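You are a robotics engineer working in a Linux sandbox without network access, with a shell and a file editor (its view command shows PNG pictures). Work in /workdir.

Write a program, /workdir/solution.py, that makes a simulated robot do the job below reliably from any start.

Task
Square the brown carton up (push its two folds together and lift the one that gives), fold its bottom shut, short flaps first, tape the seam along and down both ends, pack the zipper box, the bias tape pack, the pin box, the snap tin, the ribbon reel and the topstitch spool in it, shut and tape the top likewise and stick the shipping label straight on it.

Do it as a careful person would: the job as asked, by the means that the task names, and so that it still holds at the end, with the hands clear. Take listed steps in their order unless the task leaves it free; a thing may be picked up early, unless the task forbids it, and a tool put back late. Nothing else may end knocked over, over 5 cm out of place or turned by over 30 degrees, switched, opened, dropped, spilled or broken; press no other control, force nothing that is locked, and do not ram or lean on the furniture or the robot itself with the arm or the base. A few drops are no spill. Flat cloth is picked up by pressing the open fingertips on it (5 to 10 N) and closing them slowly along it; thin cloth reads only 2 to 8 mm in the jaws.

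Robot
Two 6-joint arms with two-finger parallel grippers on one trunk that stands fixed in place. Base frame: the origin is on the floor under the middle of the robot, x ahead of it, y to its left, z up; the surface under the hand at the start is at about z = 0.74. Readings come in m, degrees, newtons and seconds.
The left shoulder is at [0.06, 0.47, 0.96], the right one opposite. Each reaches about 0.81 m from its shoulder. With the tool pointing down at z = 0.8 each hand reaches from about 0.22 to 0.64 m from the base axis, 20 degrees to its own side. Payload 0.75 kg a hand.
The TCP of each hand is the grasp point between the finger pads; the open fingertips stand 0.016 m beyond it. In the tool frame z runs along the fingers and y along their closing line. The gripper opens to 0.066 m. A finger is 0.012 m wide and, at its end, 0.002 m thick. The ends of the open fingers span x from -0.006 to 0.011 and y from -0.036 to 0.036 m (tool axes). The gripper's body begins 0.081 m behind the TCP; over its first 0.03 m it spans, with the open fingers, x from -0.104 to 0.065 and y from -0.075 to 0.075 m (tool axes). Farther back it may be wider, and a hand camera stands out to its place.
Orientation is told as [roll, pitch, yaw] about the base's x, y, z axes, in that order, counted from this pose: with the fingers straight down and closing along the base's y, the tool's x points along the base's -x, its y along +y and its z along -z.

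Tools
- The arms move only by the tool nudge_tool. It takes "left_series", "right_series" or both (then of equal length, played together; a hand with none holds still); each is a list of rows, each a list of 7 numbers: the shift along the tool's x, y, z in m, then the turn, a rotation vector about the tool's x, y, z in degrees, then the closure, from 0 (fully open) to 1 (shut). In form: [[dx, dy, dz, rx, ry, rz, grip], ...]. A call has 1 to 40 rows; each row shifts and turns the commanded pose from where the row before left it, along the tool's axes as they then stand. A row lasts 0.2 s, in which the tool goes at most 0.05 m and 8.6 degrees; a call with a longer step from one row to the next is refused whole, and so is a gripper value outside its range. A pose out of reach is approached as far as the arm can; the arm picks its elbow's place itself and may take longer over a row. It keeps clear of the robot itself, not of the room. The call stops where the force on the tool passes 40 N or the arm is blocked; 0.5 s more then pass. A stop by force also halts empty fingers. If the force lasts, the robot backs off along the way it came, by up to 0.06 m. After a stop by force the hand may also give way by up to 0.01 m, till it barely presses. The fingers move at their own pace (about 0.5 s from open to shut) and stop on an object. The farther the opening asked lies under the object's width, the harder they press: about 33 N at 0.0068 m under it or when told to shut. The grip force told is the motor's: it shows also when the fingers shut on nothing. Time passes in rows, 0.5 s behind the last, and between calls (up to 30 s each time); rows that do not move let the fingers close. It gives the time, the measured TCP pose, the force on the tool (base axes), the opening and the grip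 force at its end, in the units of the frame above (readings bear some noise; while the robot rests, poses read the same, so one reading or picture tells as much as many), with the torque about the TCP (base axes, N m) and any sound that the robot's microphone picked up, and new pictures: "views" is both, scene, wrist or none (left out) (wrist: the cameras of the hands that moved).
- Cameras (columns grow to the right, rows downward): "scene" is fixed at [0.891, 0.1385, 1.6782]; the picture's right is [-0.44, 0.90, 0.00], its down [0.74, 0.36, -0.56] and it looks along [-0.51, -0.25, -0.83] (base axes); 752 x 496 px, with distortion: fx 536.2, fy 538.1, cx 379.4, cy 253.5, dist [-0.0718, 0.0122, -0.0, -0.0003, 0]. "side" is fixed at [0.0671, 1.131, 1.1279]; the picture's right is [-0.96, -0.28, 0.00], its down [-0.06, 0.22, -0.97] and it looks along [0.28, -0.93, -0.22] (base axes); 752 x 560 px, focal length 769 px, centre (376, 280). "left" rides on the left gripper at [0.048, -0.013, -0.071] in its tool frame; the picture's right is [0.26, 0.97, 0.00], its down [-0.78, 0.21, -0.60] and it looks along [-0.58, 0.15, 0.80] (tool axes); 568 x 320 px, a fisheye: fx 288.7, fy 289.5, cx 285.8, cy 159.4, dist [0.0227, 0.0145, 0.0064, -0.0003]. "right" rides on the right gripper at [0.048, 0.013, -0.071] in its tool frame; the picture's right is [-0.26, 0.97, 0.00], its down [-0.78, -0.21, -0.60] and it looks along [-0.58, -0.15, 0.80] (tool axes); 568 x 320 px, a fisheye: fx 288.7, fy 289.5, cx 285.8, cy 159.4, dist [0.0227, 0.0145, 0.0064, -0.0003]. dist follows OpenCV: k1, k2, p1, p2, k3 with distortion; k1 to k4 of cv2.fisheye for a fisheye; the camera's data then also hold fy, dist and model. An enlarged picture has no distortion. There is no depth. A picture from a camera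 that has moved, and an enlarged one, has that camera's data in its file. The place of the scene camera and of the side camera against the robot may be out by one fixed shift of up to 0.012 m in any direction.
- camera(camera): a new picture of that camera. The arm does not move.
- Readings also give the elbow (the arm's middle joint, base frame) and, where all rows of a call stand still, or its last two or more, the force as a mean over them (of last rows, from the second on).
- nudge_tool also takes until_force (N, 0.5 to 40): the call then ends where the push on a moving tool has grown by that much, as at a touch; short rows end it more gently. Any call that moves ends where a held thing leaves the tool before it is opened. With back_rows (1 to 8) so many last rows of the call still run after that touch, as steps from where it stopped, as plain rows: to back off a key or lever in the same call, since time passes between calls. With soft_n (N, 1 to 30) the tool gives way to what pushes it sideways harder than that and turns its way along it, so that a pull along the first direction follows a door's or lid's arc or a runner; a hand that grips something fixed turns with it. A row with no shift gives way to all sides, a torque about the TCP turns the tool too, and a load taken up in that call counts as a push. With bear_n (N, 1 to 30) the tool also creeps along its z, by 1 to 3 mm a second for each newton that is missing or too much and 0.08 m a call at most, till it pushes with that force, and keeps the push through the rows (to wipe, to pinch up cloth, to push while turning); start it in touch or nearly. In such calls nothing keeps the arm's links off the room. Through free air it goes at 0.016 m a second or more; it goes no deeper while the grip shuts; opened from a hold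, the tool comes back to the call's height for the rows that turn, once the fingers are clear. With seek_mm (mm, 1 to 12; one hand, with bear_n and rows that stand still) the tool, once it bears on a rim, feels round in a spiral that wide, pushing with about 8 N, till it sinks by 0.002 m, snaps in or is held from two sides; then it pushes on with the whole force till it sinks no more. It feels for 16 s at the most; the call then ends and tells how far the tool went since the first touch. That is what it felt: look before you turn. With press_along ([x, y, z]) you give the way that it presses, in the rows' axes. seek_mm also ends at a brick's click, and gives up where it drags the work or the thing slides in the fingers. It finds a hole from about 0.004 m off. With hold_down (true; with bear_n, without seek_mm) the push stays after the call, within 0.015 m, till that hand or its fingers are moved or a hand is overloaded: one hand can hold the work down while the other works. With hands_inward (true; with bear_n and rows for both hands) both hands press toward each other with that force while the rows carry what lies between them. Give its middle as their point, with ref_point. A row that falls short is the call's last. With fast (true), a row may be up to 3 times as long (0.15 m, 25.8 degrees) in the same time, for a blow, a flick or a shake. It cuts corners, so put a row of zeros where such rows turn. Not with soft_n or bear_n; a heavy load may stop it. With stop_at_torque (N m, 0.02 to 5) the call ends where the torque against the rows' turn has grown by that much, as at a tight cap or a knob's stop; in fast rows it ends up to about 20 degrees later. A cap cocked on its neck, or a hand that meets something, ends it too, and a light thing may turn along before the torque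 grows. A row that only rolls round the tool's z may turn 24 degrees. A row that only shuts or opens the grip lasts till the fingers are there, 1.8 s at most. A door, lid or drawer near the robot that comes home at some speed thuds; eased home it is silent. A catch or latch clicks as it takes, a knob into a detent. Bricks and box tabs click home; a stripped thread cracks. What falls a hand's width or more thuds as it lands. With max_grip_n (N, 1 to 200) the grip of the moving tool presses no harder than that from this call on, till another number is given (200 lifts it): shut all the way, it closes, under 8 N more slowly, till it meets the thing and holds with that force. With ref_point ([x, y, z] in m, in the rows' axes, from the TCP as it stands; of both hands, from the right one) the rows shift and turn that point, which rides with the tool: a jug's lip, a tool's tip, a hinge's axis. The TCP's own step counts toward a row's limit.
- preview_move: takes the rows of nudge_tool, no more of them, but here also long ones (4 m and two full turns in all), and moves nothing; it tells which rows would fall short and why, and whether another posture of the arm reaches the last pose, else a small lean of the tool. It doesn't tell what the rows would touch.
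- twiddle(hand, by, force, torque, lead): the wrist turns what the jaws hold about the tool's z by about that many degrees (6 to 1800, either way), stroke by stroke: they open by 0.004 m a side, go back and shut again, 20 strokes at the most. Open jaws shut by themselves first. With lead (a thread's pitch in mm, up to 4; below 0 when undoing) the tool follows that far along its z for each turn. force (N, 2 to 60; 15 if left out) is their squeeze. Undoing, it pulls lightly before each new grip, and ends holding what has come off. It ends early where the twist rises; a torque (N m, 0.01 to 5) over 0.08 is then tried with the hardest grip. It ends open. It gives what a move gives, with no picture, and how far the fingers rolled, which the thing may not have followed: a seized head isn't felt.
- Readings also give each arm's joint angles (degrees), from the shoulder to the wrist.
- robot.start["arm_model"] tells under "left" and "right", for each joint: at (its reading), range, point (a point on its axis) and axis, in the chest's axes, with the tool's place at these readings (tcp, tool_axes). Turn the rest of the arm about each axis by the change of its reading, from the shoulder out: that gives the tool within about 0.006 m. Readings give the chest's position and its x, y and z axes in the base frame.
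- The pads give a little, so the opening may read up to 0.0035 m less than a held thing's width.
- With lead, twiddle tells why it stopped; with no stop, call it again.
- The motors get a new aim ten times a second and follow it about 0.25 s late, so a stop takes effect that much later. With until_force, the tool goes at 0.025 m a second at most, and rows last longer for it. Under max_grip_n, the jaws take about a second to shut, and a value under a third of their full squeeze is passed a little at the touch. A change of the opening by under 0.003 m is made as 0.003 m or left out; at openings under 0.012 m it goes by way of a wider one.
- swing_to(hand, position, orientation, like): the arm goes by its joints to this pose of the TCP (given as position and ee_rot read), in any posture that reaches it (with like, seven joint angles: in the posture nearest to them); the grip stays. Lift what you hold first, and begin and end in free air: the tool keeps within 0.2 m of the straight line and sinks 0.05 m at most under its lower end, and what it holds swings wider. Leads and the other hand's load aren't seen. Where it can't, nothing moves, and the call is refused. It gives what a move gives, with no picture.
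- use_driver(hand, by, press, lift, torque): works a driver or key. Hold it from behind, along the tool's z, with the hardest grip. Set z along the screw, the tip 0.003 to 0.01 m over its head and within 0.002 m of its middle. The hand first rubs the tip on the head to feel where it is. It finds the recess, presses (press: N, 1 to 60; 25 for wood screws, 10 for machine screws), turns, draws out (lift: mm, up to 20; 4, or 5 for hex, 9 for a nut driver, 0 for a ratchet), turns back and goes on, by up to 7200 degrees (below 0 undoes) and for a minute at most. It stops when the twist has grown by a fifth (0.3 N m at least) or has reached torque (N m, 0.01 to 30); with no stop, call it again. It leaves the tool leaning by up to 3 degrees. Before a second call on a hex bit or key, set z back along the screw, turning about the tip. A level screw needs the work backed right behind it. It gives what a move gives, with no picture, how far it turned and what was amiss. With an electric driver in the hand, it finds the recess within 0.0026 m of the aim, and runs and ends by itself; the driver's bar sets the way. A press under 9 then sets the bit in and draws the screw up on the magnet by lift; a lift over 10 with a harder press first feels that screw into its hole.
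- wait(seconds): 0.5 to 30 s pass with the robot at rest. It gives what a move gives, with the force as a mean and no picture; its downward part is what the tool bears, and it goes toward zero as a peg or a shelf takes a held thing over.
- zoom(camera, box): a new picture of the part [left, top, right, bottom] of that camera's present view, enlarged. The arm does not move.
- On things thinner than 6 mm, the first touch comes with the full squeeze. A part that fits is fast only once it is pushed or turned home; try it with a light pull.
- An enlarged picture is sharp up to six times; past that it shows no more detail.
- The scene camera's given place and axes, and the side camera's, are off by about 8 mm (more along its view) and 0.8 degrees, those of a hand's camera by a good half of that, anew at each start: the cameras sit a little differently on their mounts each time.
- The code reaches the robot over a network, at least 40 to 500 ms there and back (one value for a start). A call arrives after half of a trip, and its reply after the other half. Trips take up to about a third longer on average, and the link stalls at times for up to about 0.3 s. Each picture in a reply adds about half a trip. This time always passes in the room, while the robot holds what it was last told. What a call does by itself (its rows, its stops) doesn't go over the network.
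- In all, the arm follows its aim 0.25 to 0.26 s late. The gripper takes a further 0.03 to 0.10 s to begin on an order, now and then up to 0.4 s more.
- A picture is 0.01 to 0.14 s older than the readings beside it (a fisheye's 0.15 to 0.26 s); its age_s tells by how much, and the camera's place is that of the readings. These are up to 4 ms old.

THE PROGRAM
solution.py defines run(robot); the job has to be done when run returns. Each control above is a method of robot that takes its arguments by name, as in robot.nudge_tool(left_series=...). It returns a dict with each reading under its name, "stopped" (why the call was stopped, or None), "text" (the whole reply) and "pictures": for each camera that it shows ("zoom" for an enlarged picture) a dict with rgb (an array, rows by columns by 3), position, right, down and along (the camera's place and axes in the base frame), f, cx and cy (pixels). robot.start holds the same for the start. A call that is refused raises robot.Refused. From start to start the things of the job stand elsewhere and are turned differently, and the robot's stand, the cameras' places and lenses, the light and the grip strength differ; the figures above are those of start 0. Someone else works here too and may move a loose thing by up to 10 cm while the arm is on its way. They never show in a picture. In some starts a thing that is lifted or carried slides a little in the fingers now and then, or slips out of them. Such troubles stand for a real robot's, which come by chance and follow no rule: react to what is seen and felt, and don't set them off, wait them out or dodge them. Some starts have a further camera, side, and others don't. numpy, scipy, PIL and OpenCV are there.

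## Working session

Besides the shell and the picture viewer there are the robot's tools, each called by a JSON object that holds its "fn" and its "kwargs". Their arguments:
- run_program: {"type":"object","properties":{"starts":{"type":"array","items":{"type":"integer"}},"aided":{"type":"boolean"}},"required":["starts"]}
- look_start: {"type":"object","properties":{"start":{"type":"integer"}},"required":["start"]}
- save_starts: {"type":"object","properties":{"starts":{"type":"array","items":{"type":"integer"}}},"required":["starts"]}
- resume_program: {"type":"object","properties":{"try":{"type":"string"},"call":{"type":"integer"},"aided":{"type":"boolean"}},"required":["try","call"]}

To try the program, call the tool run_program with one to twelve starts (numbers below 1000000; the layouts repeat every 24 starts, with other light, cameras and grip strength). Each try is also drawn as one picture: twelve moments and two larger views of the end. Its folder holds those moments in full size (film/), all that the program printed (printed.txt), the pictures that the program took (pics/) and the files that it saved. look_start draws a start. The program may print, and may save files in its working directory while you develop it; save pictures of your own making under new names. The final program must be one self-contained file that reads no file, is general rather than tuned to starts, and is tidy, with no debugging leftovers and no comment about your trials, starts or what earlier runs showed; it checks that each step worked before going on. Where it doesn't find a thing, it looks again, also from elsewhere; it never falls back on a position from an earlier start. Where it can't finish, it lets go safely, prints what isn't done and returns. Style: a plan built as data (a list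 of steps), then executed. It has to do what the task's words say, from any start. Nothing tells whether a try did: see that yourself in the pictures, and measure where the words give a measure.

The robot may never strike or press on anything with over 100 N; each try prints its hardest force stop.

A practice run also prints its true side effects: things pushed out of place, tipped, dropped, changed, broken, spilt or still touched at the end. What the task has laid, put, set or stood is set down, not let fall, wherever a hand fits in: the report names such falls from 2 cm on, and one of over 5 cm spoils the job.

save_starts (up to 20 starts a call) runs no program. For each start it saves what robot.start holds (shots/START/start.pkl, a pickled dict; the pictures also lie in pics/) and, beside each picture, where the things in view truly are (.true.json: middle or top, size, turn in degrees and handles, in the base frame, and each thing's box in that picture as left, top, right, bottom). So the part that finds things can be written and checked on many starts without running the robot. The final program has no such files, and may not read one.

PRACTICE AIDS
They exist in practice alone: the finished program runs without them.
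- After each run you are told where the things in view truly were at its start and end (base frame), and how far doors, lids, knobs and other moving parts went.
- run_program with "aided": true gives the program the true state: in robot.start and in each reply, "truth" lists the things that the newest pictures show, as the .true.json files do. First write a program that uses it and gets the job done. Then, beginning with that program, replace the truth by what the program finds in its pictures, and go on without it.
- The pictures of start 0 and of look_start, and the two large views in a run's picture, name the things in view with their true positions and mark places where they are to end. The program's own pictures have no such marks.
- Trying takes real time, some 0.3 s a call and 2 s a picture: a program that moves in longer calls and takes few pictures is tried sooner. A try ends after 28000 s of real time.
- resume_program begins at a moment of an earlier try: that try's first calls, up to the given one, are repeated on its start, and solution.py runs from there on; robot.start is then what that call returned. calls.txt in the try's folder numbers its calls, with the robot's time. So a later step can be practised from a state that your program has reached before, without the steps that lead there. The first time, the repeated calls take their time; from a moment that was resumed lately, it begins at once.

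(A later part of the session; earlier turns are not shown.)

```bash
cd /workdir; ls; ls dev; wc -l dev/core.py dev/sight.py dev/eyes.py dev/job.py dev/harness.py dev/loader.py; cat dev/loader.py; cat dev/harness.py
```

```text
dev
pics
runs
shots
solution.py
start0
L
__pycache__
core.py
data.py
dbg.py
dry.py
dryall.sh
ed.py
eyes.py
geom.py
harness.py
job.py
job_v1.py
lib.py
loader.py
mont.py
pk.py
replay.py
servo_fit.py
sight.py
st
t_cal.py
t_dims.py
t_finger.py
t_finger2.py
t_flap.py
t_poses.py
t_reg.py
t_reg2.py
t_roller.py
t_run.py
t_survey.py
viz.py
vt.py
x_crease.py
x_flip.py
x_gun.py
x_gunback.py
x_long.py
x_pack.py
x_short.py
x_tape.py
x_tipup.py
x_yaw.py
   307 dev/core.py
   353 dev/sight.py
   247 dev/eyes.py
  1024 dev/job.py
   137 dev/harness.py
     4 dev/loader.py
  2072 total
import sys
sys.path.insert(0,'/workdir/dev')
from harness import *
def run(robot): drive(robot,PLAN)
"""dev loader: truth eyes that also record the pictures, per-step pickles"""
import sys,os,pickle,traceback,cv2
sys.path.insert(0,'/workdir/dev')
from dbg import *
import dbg, job
from job import *
import time
from vt import truth_carton,draw
TN=lambda n:{'tape gun':'red tape gun','label':'shipping label'}.get(n,n)
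def tframe(T,n): t=T[TN(n)]; return Frame((*t['centre'][:2],TABLE+RAISED.get(n,0)),t['yaw']+90*(n=='label'))
def diff(a,b,per=360): return 'none' if a is None else f_([*((a.origin-b.origin)[:2]*1000),wrap(a.yaw-b.yaw,per) if per else 0])
class Dry:
    """expected values, for dry runs"""
    dry=True
    def __init__(s,rig): s.rig=rig
    def take(s,*a): return []
    def note(s,*a): a[0] is None and trace(s.rig)
    peek=note
    def flat(s,p,old,sh): return old or tframe(s.rig.T,'brown carton'),s.rig.job.shear
    def layout(s,p):
        T=s.rig.T; T.setdefault('red tape gun',dict(centre=GUNS(T),yaw=10)); return {n:tframe(T,n) for n in SHAPES}
    def is_bare(s,p,spot,r): return spot[1]>.52
    def thing(s,p,n,e=None): return e
    def carton(s,p,e,m,roll,flaps,lower,loose): return e,90,np.array(flaps,float)
    def taped(s,p,pts,*a): return np.ones(len(pts))
    def roller(s,*a): return None
    def stuck_label(s,p,e): return e
class Spy(Eyes):
    """real eyes that log against the truth (if aided) and record their pictures"""
    dry=False; busy=False
    def save(s,tag,pics,T,**info):
        b=s.rig; pics={c:dict(p,rgb=cv2.imencode('.png',p['rgb'])[1]) for c,p in pics.items()}
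        pickle.dump(dict(tag=tag,pics=pics,T=T,Tall=b.T,info=info,errors=s.errors,mounts=s.mounts,step=b.step,arms={h:dict(p=a.p,R=a.R,q=a.q,told=a.told,width=a.width,way=a.way,force=a.force) for h,a in b.arms.items()}),open(f'look{b.n:04d}.pkl','wb'))
    def take(s,*sides):
        b=s.rig; P=[]; T={}
        for c in sides: b.Tnow={}; P+=Eyes.take(s,c); T.update(b.Tnow)
        b.Tnow=T; s.save('take',{p.side:p.data for p in P},T); return P
    def q(s): return 'q%.2f/%d'%s.last.quality()
    def flat(s,*a):
        f,sh=Eyes.flat(s,*a); T=s.rig.T
        print(f'   [{s.rig.n}] flat',f_(f.origin[:2]*1000),'%.0f sh %.0f'%(f.yaw,sh),s.q(),*(('err',diff(f,tframe(T,'brown carton')),'sh',truth_carton(T)[2],'tilt',T['brown carton']['tilt']) if 'brown carton' in T else ())); return f,sh
    def layout(s,p):
        s.busy=True; pl=Eyes.layout(s,p); s.busy=False; T=s.rig.T
        print('   layout',' '.join(n[:3]+':'+(diff(pl.get(n),tframe(T,n),0) if TN(n) in T else str(n in pl)) for n in SHAPES)); return pl
    def thing(s,p,n,e=None):
        f=Eyes.thing(s,p,n,e); T=s.rig.T
        if not s.busy: print(f'   [{s.rig.n}] {n}',f and f_([*f.origin[:2]*1000,f.yaw]),'moved',e and diff(f,e,0),'s%.2f'%s.sure,*(('err',diff(f,tframe(T,n),180*(n not in('snap tin','ribbon reel','topstitch spool'))),'z %d tilt %d'%(T[TN(n)]['foot_top_z'][0]*1000,T[TN(n)]['tilt'])) if TN(n) in s.rig.Tnow else ()))
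        return f
    def carton(s,p,e,mid,roll,flaps,lower,loose):
        b=s.rig; T=b.T; out=''
        try: r=f,sh,fl=Eyes.carton(s,p,e,mid,roll,flaps,lower,loose)
        except Setback: b.say(); raise
        if 'brown carton' in T:
            c=truth_carton(T); out='err '+diff(Frame(f(*mid),f.yaw),Frame(c[0],T['brown carton']['yaw']))+f" sh {180-c[2] if lower else c[2]:.0f} fl {f_(np.array(c[4])[[2,1,0,3]] if lower else c[3])} "
            out+=' '.join(n[:3]+'('+f_(f.local(np.array(t['centre']))*1000)+' t%d)'%t['tilt'] for n,t in b.Tnow.items() if n in (*SIZES,'shipping label') and np.abs(f.local(np.array(t['centre']))).max()<.12)
        print(f'   [{b.n}] carton',f_([*f.origin[:2]*1000,f.yaw]),'sh %.0f fl'%sh,f_(fl),s.q(),out); return r
    def note(s,t): trace(s.rig) if t is None else print('     ',t)
    def roller(s,p,c,rim,pt,G):
        b=s.rig; n=Eyes.roller(s,p,c,rim,pt,G); r=b.right; out=''
        if 'red tape gun' in b.Tnow:
            g,Gt=gun_true(b,r.R@GUN_TO_TOOL); tc=truth_carton(b.T); out='true '+f_((Frame((*tc[0][:2],TABLE+rim+.004),b.T['brown carton']['yaw']).local(g+Gt@GUN_ROLLER))*1000)
        print(f'   [{b.n}] roller guess',f_((pt-Z*(rim+.004))*1000),'seen',f_((s.last.numbers[3:6]-Z*(rim+.004))*1000),'s%.2f aside %d w %.1f'%(s.sure,b.job.aside*1000,r.width*1000),out); return n
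    def stuck_label(s,p,e):
        f=Eyes.stuck_label(s,p,e); print('   label',f and diff(f,e),s.q(),s.rig.T.get('shipping label'),s.rig.T['brown carton']['yaw']); return f
    def peek(s,tag,*cams):
        b=s.rig; j=b.job; r=b.right; pics={}; T={}
        if not b.aided: return print(f'   [{b.n}] {tag}')
        for c in cams: pics[c]=b.call('camera',camera=c)['pictures'][c]; T.update(b.Tnow)
        try: pics['scene']=b.snap(j.carton(0,0,j.rim*.7) if j.rim else j.flat(.05,0,.05),.25,'scene',say=False)['pictures']['zoom']; T.update(b.Tnow)
        except b.robot.Refused: pass
        b.Tnow=T; s.save('peek',pics,T,what=tag,carton=(j.carton.origin,j.carton.yaw),rim=j.rim)
        if r.weight:
            L=lambda v:f_((j.carton.local(r.p+r.R@v)-Z*(j.rim+.004))*1000); c=truth_carton(b.T)
            print(f'   [{b.n}] {tag}: read',L(j.roller),'true',L(gun_in_tool(b,GUN_TO_TOOL,False)[1]) if 'red tape gun' in b.Tnow else '?','carton',f_(j.carton.local(c[0])*1000),'%.0f'%(b.T['brown carton']['yaw']-j.carton.yaw))
        else:
            print(f'   [{b.n}] {tag}:',*[f"{h[0]} e={f_((a.p+a.R@TIP-a.goal[0]-a.goal[1]@TIP)*1000)} F={f_(a.force)} w={a.width*1000:.1f}" for h,a in b.arms.items()],end=''); b.say()
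def GUNS(T):
    l=T['shipping label']['centre']; return [.506,-.496,.769] if l[1]>.2 and l[0]>.66 else [.456,-.546 if l[1]>.115 else -.596 if l[0]>.57 else -.646,.769]
def drive(robot,*a,**k):
    if type(robot).__name__=='Fake': return drive_(robot,*a,**k)
    out=sys.stdout; sys.stdout=open('log.txt','w',buffering=1)
    try: drive_(robot,*a,**k)
    finally: sys.stdout.close(); sys.stdout=out
    L=open('log.txt').read().split('\n'); print([l for l in L if l.startswith('==')][-1]); print(L[-2][:200])
def drive_(robot,steps,state=None,setup=None,eyes=None):
    dry=type(robot).__name__=='Fake'; eyes=Dry if dry else Spy
    if state and state.endswith('.pkl'):
        d=pickle.load(open('/workdir/runs/'+state,'rb')); b=DRig.__new__(DRig); b.__dict__.update(d['rig']); b.robot=robot
        if type(robot).__name__=='Fake': robot.adopt(b)
        elif 'left_position' in robot.start: b.note(robot.start)
        e=eyes.__new__(eyes); e.__dict__.update(d['eyes'],rig=b); j=DJob(b,e); j.__dict__.update(d['job']); j.gun_home=j.gun_home or j.gun
    else:
        b=dbg.begin(robot,state); j=DJob(b,eyes(b))
    b.job=j; b.aided='truth' in robot.start
    if setup: setup(j)
    if dry: job.TRIES=1; j.holds=lambda *a:True; j.pinch=lambda *h:b.move(**{x:(None,None,1) for x in h},free=())
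    for stage in steps:
        if not j.carry_out(stage): return print('GAVE UP',stage[0])
    print('== end call',b.n)
class DJob(Job):
    def do(j,name,*args):
        b=j.rig; b.step=name
        print(f'== {name} {list(args)} call {b.n} t={getattr(b,"reply",{}).get("t",0):.0f}')
        if j.eyes.dry: scene(j,name)
        else: pickle.dump(dict(rig={k:v for k,v in b.__dict__.items() if k not in('robot','reply','job')},eyes={k:v for k,v in j.eyes.__dict__.items() if k not in('rig','last')},job={k:v for k,v in j.__dict__.items() if k not in('rig','eyes','left','right')}),open(f's{b.n}.pkl','wb'))
        Job.do(j,name,*args)
    def let_go(j):
        try: Job.let_go(j)
        except Exception: trace(j.rig,'in let_go'); raise
def trace(b,tag=''):
    e=sys.exc_info()[1]; print('   SETBACK',tag,b.n,type(e).__name__,str(e)[:70],[f.lineno for f in traceback.extract_tb(e.__traceback__) if f.filename.endswith('job.py')])
    if not isinstance(e,Setback): traceback.print_exc(limit=-3,file=sys.stdout)
def scene(j,name):
    geom.OBST.clear(); geom.PAY.clear(); f=j.carton
    if j.label is not None:
        obst(feeder=(j.label(.026,0,-.0375),(.06,.059,.037),j.label.R))
        if 'gun' not in name and name!='lay_tape': obst(roll=(j.gun(.0365,.0095,0),(.04,.04,.029)),handle=(j.gun(-.09,-.017,0),(.06,.011,.018),j.gun.R))
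    if name=='square_up':
        places=[Frame((x,y,TABLE),yaw) for x in (.46,.475,.49,.505) for y in np.arange(-.23,-.04,.01) for yaw in (-90,-97,-104,-111)]
        g=max(places,key=lambda p:min(j.room_at(p),.025)-.02*p.gap(j.flat)-.00003*abs(p.yaw-j.flat.yaw)); print('   goal',g.origin,g.yaw,'room %.3f'%j.room_at(g),'from',j.flat.origin,j.flat.yaw,'%.3f'%j.room_at(j.flat))
        o=j.eyes.flat; n=[0]
        def flat(p,old,sh):
            n[0]+=1; return (old if n[0]==1 else g),j.shear
        j.eyes.flat=flat
        ol=j.lift_fold
        def lf(): ol(); j.shear=77
        j.lift_fold=lf; oh=j.hold_ledge; j.hold_ledge=lambda h:oh(h) and None
    if name=='stand_up': obst(**{f'f{s}':(BENCH(0,s*.087,.227),(.12,.002,.0415),BENCH.R) for s in(1,-1)})
    if j.rim is None: return
    h=j.rim/2
    if name in('pack','crease_short_flaps','fold_short_flaps','brace_feet'):
        obst(**{f'w{s}':(f(0,s*.087,h),(.12,.002,h),f.R) for s in(1,-1)})
    elif name not in('lay_on_side','set_upright'): obst(box=(f(0,0,h),(.124,.089,h),f.R))
    if name=='pack': obst(**{f'e{s}':(f(s*.122,0,.092),(.002,.083,.092),f.R) for s in(1,-1)})
    if name in('pack','crease_short_flaps','fold_short_flaps','brace_feet'):
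        a=-49 if j.rim<.15 else 0
        obst(**{f'f{s}':(j.flap_point(True,s,a,.0415),(.12,.002,.0415),f.R@rot(X*s*a)) for s in(1,-1)})
```

```bash
cd /workdir; cat dev/core.py
```

```text
import re

import numpy as np
from scipy.spatial.transform import Rotation

# ---------------------------------------------------------------- geometry

X, Y, Z = np.eye(3)
TOOL_DOWN = np.diag([-1.0, 1.0, -1.0])


def vec(*values):
    return np.array(values, float)


def unit(v):
    return np.asarray(v, float) / np.linalg.norm(v)


def rot(vector):
    """Rotation matrix of a rotation vector in degrees."""
    return Rotation.from_rotvec(np.array(vector, float), degrees=True).as_matrix()


def rotvec(matrix):
    return Rotation.from_matrix(matrix).as_rotvec(degrees=True)


def sind(angle):
    return np.sin(np.radians(angle))


def cosd(angle):
    return np.cos(np.radians(angle))


def wrap(angle, period=360.0):
    return (angle + period / 2) % period - period / 2


def attitude(heading, lean, spin=0.0):
    """Tool axes: fingers lean from straight down toward a heading, then spin about themselves.

    Without spin the jaws close across the heading and the camera is on the lower side."""
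    return rot(Z * heading) @ rot(Y * -lean) @ TOOL_DOWN @ rot(Z * spin)


class Frame:
    """A place and a turn about the vertical."""

    def __init__(self, origin, yaw):
        self.origin, self.yaw, self.R = np.array(origin, float), yaw, rot(Z * yaw)

    def __call__(self, x, y, z):
        return self.origin + self.R @ vec(x, y, z)

    def local(self, points):
        return (points - self.origin) @ self.R

    def toward(self, other, share):
        return Frame(self.origin + (other.origin - self.origin) * share, self.yaw + (other.yaw - self.yaw) * share)

    def gap(self, other):
        return np.linalg.norm((other.origin - self.origin)[:2])

    def clearance(self, size, points):
        """The least distance of points from a box, or a cylinder, that stands here."""
        q = self.local(points) - Z * size[2] / 2
        if size[0] == size[1]:
            out = np.c_[np.hypot(q[:, 0], q[:, 1]) - size[0] / 2, np.abs(q[:, 2]) - size[2] / 2]
        else:
            out = np.abs(q) - np.array(size) / 2
        return (np.linalg.norm(np.maximum(out, 0), axis=1) + np.minimum(out.max(axis=1), 0)).min()


# ---------------------------------------------------------------- arms

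SIDES = ('left', 'right')
UPPER_ARM, FOREARM, HAND = vec(0.0595, 0, 0.3), 0.3, 0.2
JOINT_MIN, JOINT_MAX = vec(-170, -104, 6, -174, -104, -174), vec(170, 69, 176, 174, 125, 174)
WRIST_REACH = 0.593
ROW_SHIFT, ROW_TURN, CALL_ROWS = 0.0495, 8.5, 40
OPENING = 0.066
COMPLIANCE = vec(0, 0.52, 1.25, 2.0, 2.0, 3.0)


class Setback(Exception):
    """A step did not come out as it should."""


def other_wrist(q):
    return q * vec(1, 1, 1, 1, -1, 1) + vec(0, 0, 0, 180, 0, 180)


class Arm:
    """Kinematics of one arm, and a model of how its soft joints trail their command."""

    def __init__(self, side):
        self.side = side
        self.sign = 1.0 if side == 'right' else -1.0
        self.shoulder = vec(0.06, -0.47 * self.sign, 0.96)
        self.way, self.offsets = np.zeros((2, 6))
        self.grip = 0.0
        self.weight, self.weight_at = 0.0, np.zeros(3)

    def read(self, reply):
        turn = Rotation.from_euler('xyz', reply[self.side + '_ee_rot'], degrees=True)
        self.told = (np.array(reply[self.side + '_position']), turn.as_matrix() @ TOOL_DOWN,
                     np.delete(np.array(reply[self.side + '_joint angles'], float), 2))
        self.p, self.R, self.q = self.corrected(*self.told)
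        self.width = reply[self.side + '_width']
        self.force = np.array(reply[self.side + '_wrist_force'])

    def corrected(self, p, R, q):
        """Where the tool and the joints truly are at these readings."""
        read, true = self.chain(q), self.chain(q + self.offsets)
        return p + true[0] - read[0], true[1] @ read[1].T @ R, q + self.offsets

    def chain(self, q):
        """Tool pose, joint axes and points on them."""
        waist = rot(Z * self.sign * q[0])
        upper = waist @ rot(Y * q[1])
        elbow = self.shoulder + upper @ UPPER_ARM
        fore = upper @ rot(Y * q[2]) @ rot(Z * self.sign * q[3])
        wrist = elbow + FOREARM * fore[:, 2]
        R = fore @ rot(Y * q[4]) @ rot(Z * self.sign * q[5])
        axes = np.array([self.sign * Z, waist[:, 1], waist[:, 1], self.sign * fore[:, 2], fore[:, 1],
                         self.sign * R[:, 2]])
        points = np.array([self.shoulder, self.shoulder, elbow, wrist, wrist, wrist])
        return wrist + HAND * R[:, 2], R, axes, points

    def joints(self, p, R, near=None):
        """Joint angles for a pose, in the wrist posture nearest to `near`; None if it is too far off."""
        w = p - HAND * R[:, 2] - self.shoulder
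        a, b, d = np.linalg.norm(UPPER_ARM), FOREARM, np.linalg.norm(w)
        if d > a + b - 0.001:
            return None
        bend = np.arccos(np.clip((d * d - a * a - b * b) / (2 * a * b), -1, 1))
        rise = np.arctan2(np.hypot(w[0], w[1]), w[2]) - np.arctan2(b * np.sin(bend), a + b * np.cos(bend))
        waist, crook = np.arctan2(w[1], w[0]), np.arctan2(UPPER_ARM[0], UPPER_ARM[2])
        M = (rot(Z * np.degrees(waist)) @ rot(Y * np.degrees(rise + bend))).T @ R
        q = np.degrees([self.sign * waist, rise - crook, bend + crook, self.sign * np.arctan2(M[1, 2], M[0, 2]),
                        np.arccos(np.clip(M[2, 2], -1, 1)), self.sign * np.arctan2(M[2, 1], -M[2, 0])])
        if near is None:
            return q
        options = [q, other_wrist(q)]
        return min((near + wrap(option - near) for option in options), key=lambda o: np.abs(o - near).sum())

    def bearing(self, place):
        return np.degrees(np.arctan2(*(place - self.shoulder)[1::-1]))

    def slack(self, p, R):
        """How much farther out the wrist could be at this pose."""
        return WRIST_REACH - np.linalg.norm(p - HAND * R[:, 2] - self.shoulder)

    def reaches(self, p, R):
        q = self.joints(p, R)
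        return self.slack(p, R) > 0.004 and (q > JOINT_MIN).all() and (q < JOINT_MAX - 1).all()

    def lag(self, q, way):
        """How far each joint rests from its command after turning the given way: offset and sag less friction."""
        p, R, axes, points = self.chain(q)
        lever = -np.cross(axes, p - 0.11 * R[:, 2] - points)[:, 2]
        burden = -np.cross(axes, p + R @ self.weight_at - points)[:, 2] * self.weight
        friction = vec(0.22, 0.33 + 1.7 * abs(lever[1]), 0.5, 0.18, 0.28, 0.22)
        return self.offsets + vec(0, 2.4, 1.3, 5.0, 3.0, 0) * lever + COMPLIANCE * burden - way * friction

    def rebase(self):
        """In free air the command follows from the readings."""
        self.goal = (self.p, self.R)
        self.goal_q = self.joints(self.p, self.R, self.q)
        if self.goal_q is None:
            self.goal_q = self.q
        self.aim = self.chain(self.goal_q - self.lag(self.goal_q, self.way))[:2]

    def solve(self, p, R, near=None):
        """Joint angles for a pose; one just out of reach is drawn toward the shoulder."""
        inward = unit(self.shoulder - p + HAND * R[:, 2])
        for self.short in np.arange(0, 0.09, 0.002):
            q = self.joints(p + inward * self.short, R, near)
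            if q is not None and q[1] < JOINT_MAX[1] and (near is None or ((q > JOINT_MIN) & (q < JOINT_MAX)).all()):
                return q
        raise Setback(f'the {self.side} arm does not reach {np.round(p, 3)}')

    def command(self, p, R):
        """The pose to ask for, so that the arm comes to the one given."""
        q = self.solve(p, R, self.goal_q)
        self.way = np.clip(self.way + (q - self.goal_q) / 0.15, -1, 1)
        self.goal, self.goal_q = (p, R), q
        return self.chain(q - self.lag(q, self.way))[:2]


def between(a, b, share):
    return a[0] + (b[0] - a[0]) * share, a[1] @ rot(rotvec(a[1].T @ b[1]) * share)


def together(poses):
    return {side: [pose[side] for pose in poses] for side in poses[0]}


def row_count(a, b, shift, turn):
    return max(1, int(np.ceil(max(np.linalg.norm(b[0] - a[0]) / shift,
                                  np.linalg.norm(rotvec(a[1].T @ b[1])) / turn) - 1e-6)))


class Rig:
    """Moves both hands through waypoints given in the base frame."""

    def __init__(self, robot):
        self.robot = robot
        self.arms = {side: Arm(side) for side in SIDES}
        self.left, self.right = self.arms['left'], self.arms['right']
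        self.note(robot.start)
        for arm in self.arms.values():
            arm.rebase()
            arm.sent = arm.aim

    def note(self, reply):
        self.reply = reply
        for arm in self.arms.values():
            arm.read(reply)

    def heard(self, sound):
        return bool(re.search(rf'heard:.*\b{sound}', self.reply['text']))

    def call(self, name, **arguments):
        return getattr(self.robot, name)(**arguments)

    def move(self, left=None, right=None, **options):
        """Waypoints are (place, axes, closure); None or a missing entry keeps the value before."""
        paths = {side: path if isinstance(path, list) else [path]
                 for side, path in zip(SIDES, (left, right)) if path is not None}
        for _ in range(6):
            paths = paths and self.follow(paths, **options)

    def follow(self, paths, speed=0.2, spin=38.0, free=SIDES, rest=0, **options):
        """`free` names the hands that end in free air. Returns what is left of the paths if the jaws ran empty."""
        rows, marks = {side: [] for side in paths}, []
        played = next(iter(rows.values()))
        for index in range(max(map(len, paths.values()))):
            starts, ends = {}, {}
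            for side, path in paths.items():
                arm = self.arms[side]
                p, R, grip = (*path[min(index, len(path) - 1)], None, None)[:3]
                starts[side], arm.grip = arm.goal, arm.grip if grip is None else float(grip)
                ends[side] = (arm.goal[0] if p is None else p, arm.goal[1] if R is None else R, arm.grip)
            count = max(row_count(starts[side], ends[side], speed * 0.2, spin * 0.2) for side in paths)
            for step in range(1, count + 1):
                self.add_rows(rows, {side: self.arms[side].command(*between(starts[side], ends[side], step / count))
                                     for side in paths})
            marks.append((len(played), ends))
        for _ in range(rest):
            self.add_rows(rows, {side: self.arms[side].aim for side in paths})
        for first in range(0, len(played), CALL_ROWS):
            series = {side + '_series': rows[side][first:first + CALL_ROWS] for side in paths}
            self.note(self.call('nudge_tool', views='none', **series, **options))
            if stopped := self.reply['stopped']:
                break
        for side in paths:
            arm = self.arms[side]
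            if stopped or side in free:
                arm.rebase()
            if stopped:
                arm.aim = arm.told[:2]
            arm.sent = arm.aim
        if stopped and 'left the tool' in stopped and not self.right.weight:
            done = first + int((re.findall(r'row (\d+)', stopped) or [CALL_ROWS])[0])
            return together([ends for count, ends in marks if count >= done] or [marks[-1][1]])
        if stopped and 'until_force' not in options:
            raise Setback(stopped)
        return None

    def regain(self):
        """Forgets moves that were planned but not made."""
        for arm in self.arms.values():
            arm.rebase()
            arm.aim = arm.sent

    def swing(self, flipped=(), **poses):
        """Takes hands through free air by their joints; `flipped` names those that end with the wrist bent back."""
        ends = {side: self.arms[side].solve(*pose[:2]) for side, pose in poses.items()}
        ends = {side: wrap(other_wrist(q)) if side in flipped or abs(q[3]) > 135 else q
                for side, q in ends.items()}
        count = int(max(np.abs(q - self.arms[side].goal_q).max() for side, q in ends.items()) / 4) + 1
        paths = {side: [(*self.arms[side].chain(between_joints)[:2], (*poses[side], None)[2])
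                        for between_joints in np.linspace(self.arms[side].goal_q, q, count + 1)[1:]]
                 for side, q in ends.items()}
        self.move(**paths, speed=0.24, spin=42, rest=1)

    def add_rows(self, rows, aims):
        starts = {side: self.arms[side].aim for side in aims}
        count = max(row_count(starts[side], aims[side], ROW_SHIFT, ROW_TURN) for side in aims)
        for side, aim in aims.items():
            arm = self.arms[side]
            for step in range(1, count + 1):
                (p, R), arm.aim = arm.aim, between(starts[side], aim, step / count)
                rows[side].append([*map(float, R.T @ (arm.aim[0] - p)), *map(float, rotvec(R.T @ arm.aim[1])),
                                   arm.grip])

    def settle(self, within=0.002, tries=3, **poses):
        """Corrects hands in free air until they read close to their poses."""
        for _ in range(tries):
            poses = {side: pose for side, pose in poses.items()
                     if np.linalg.norm(self.arms[side].p - pose[0]) > within}
            if not poses:
                return
            self.move(**poses, rest=1)
```

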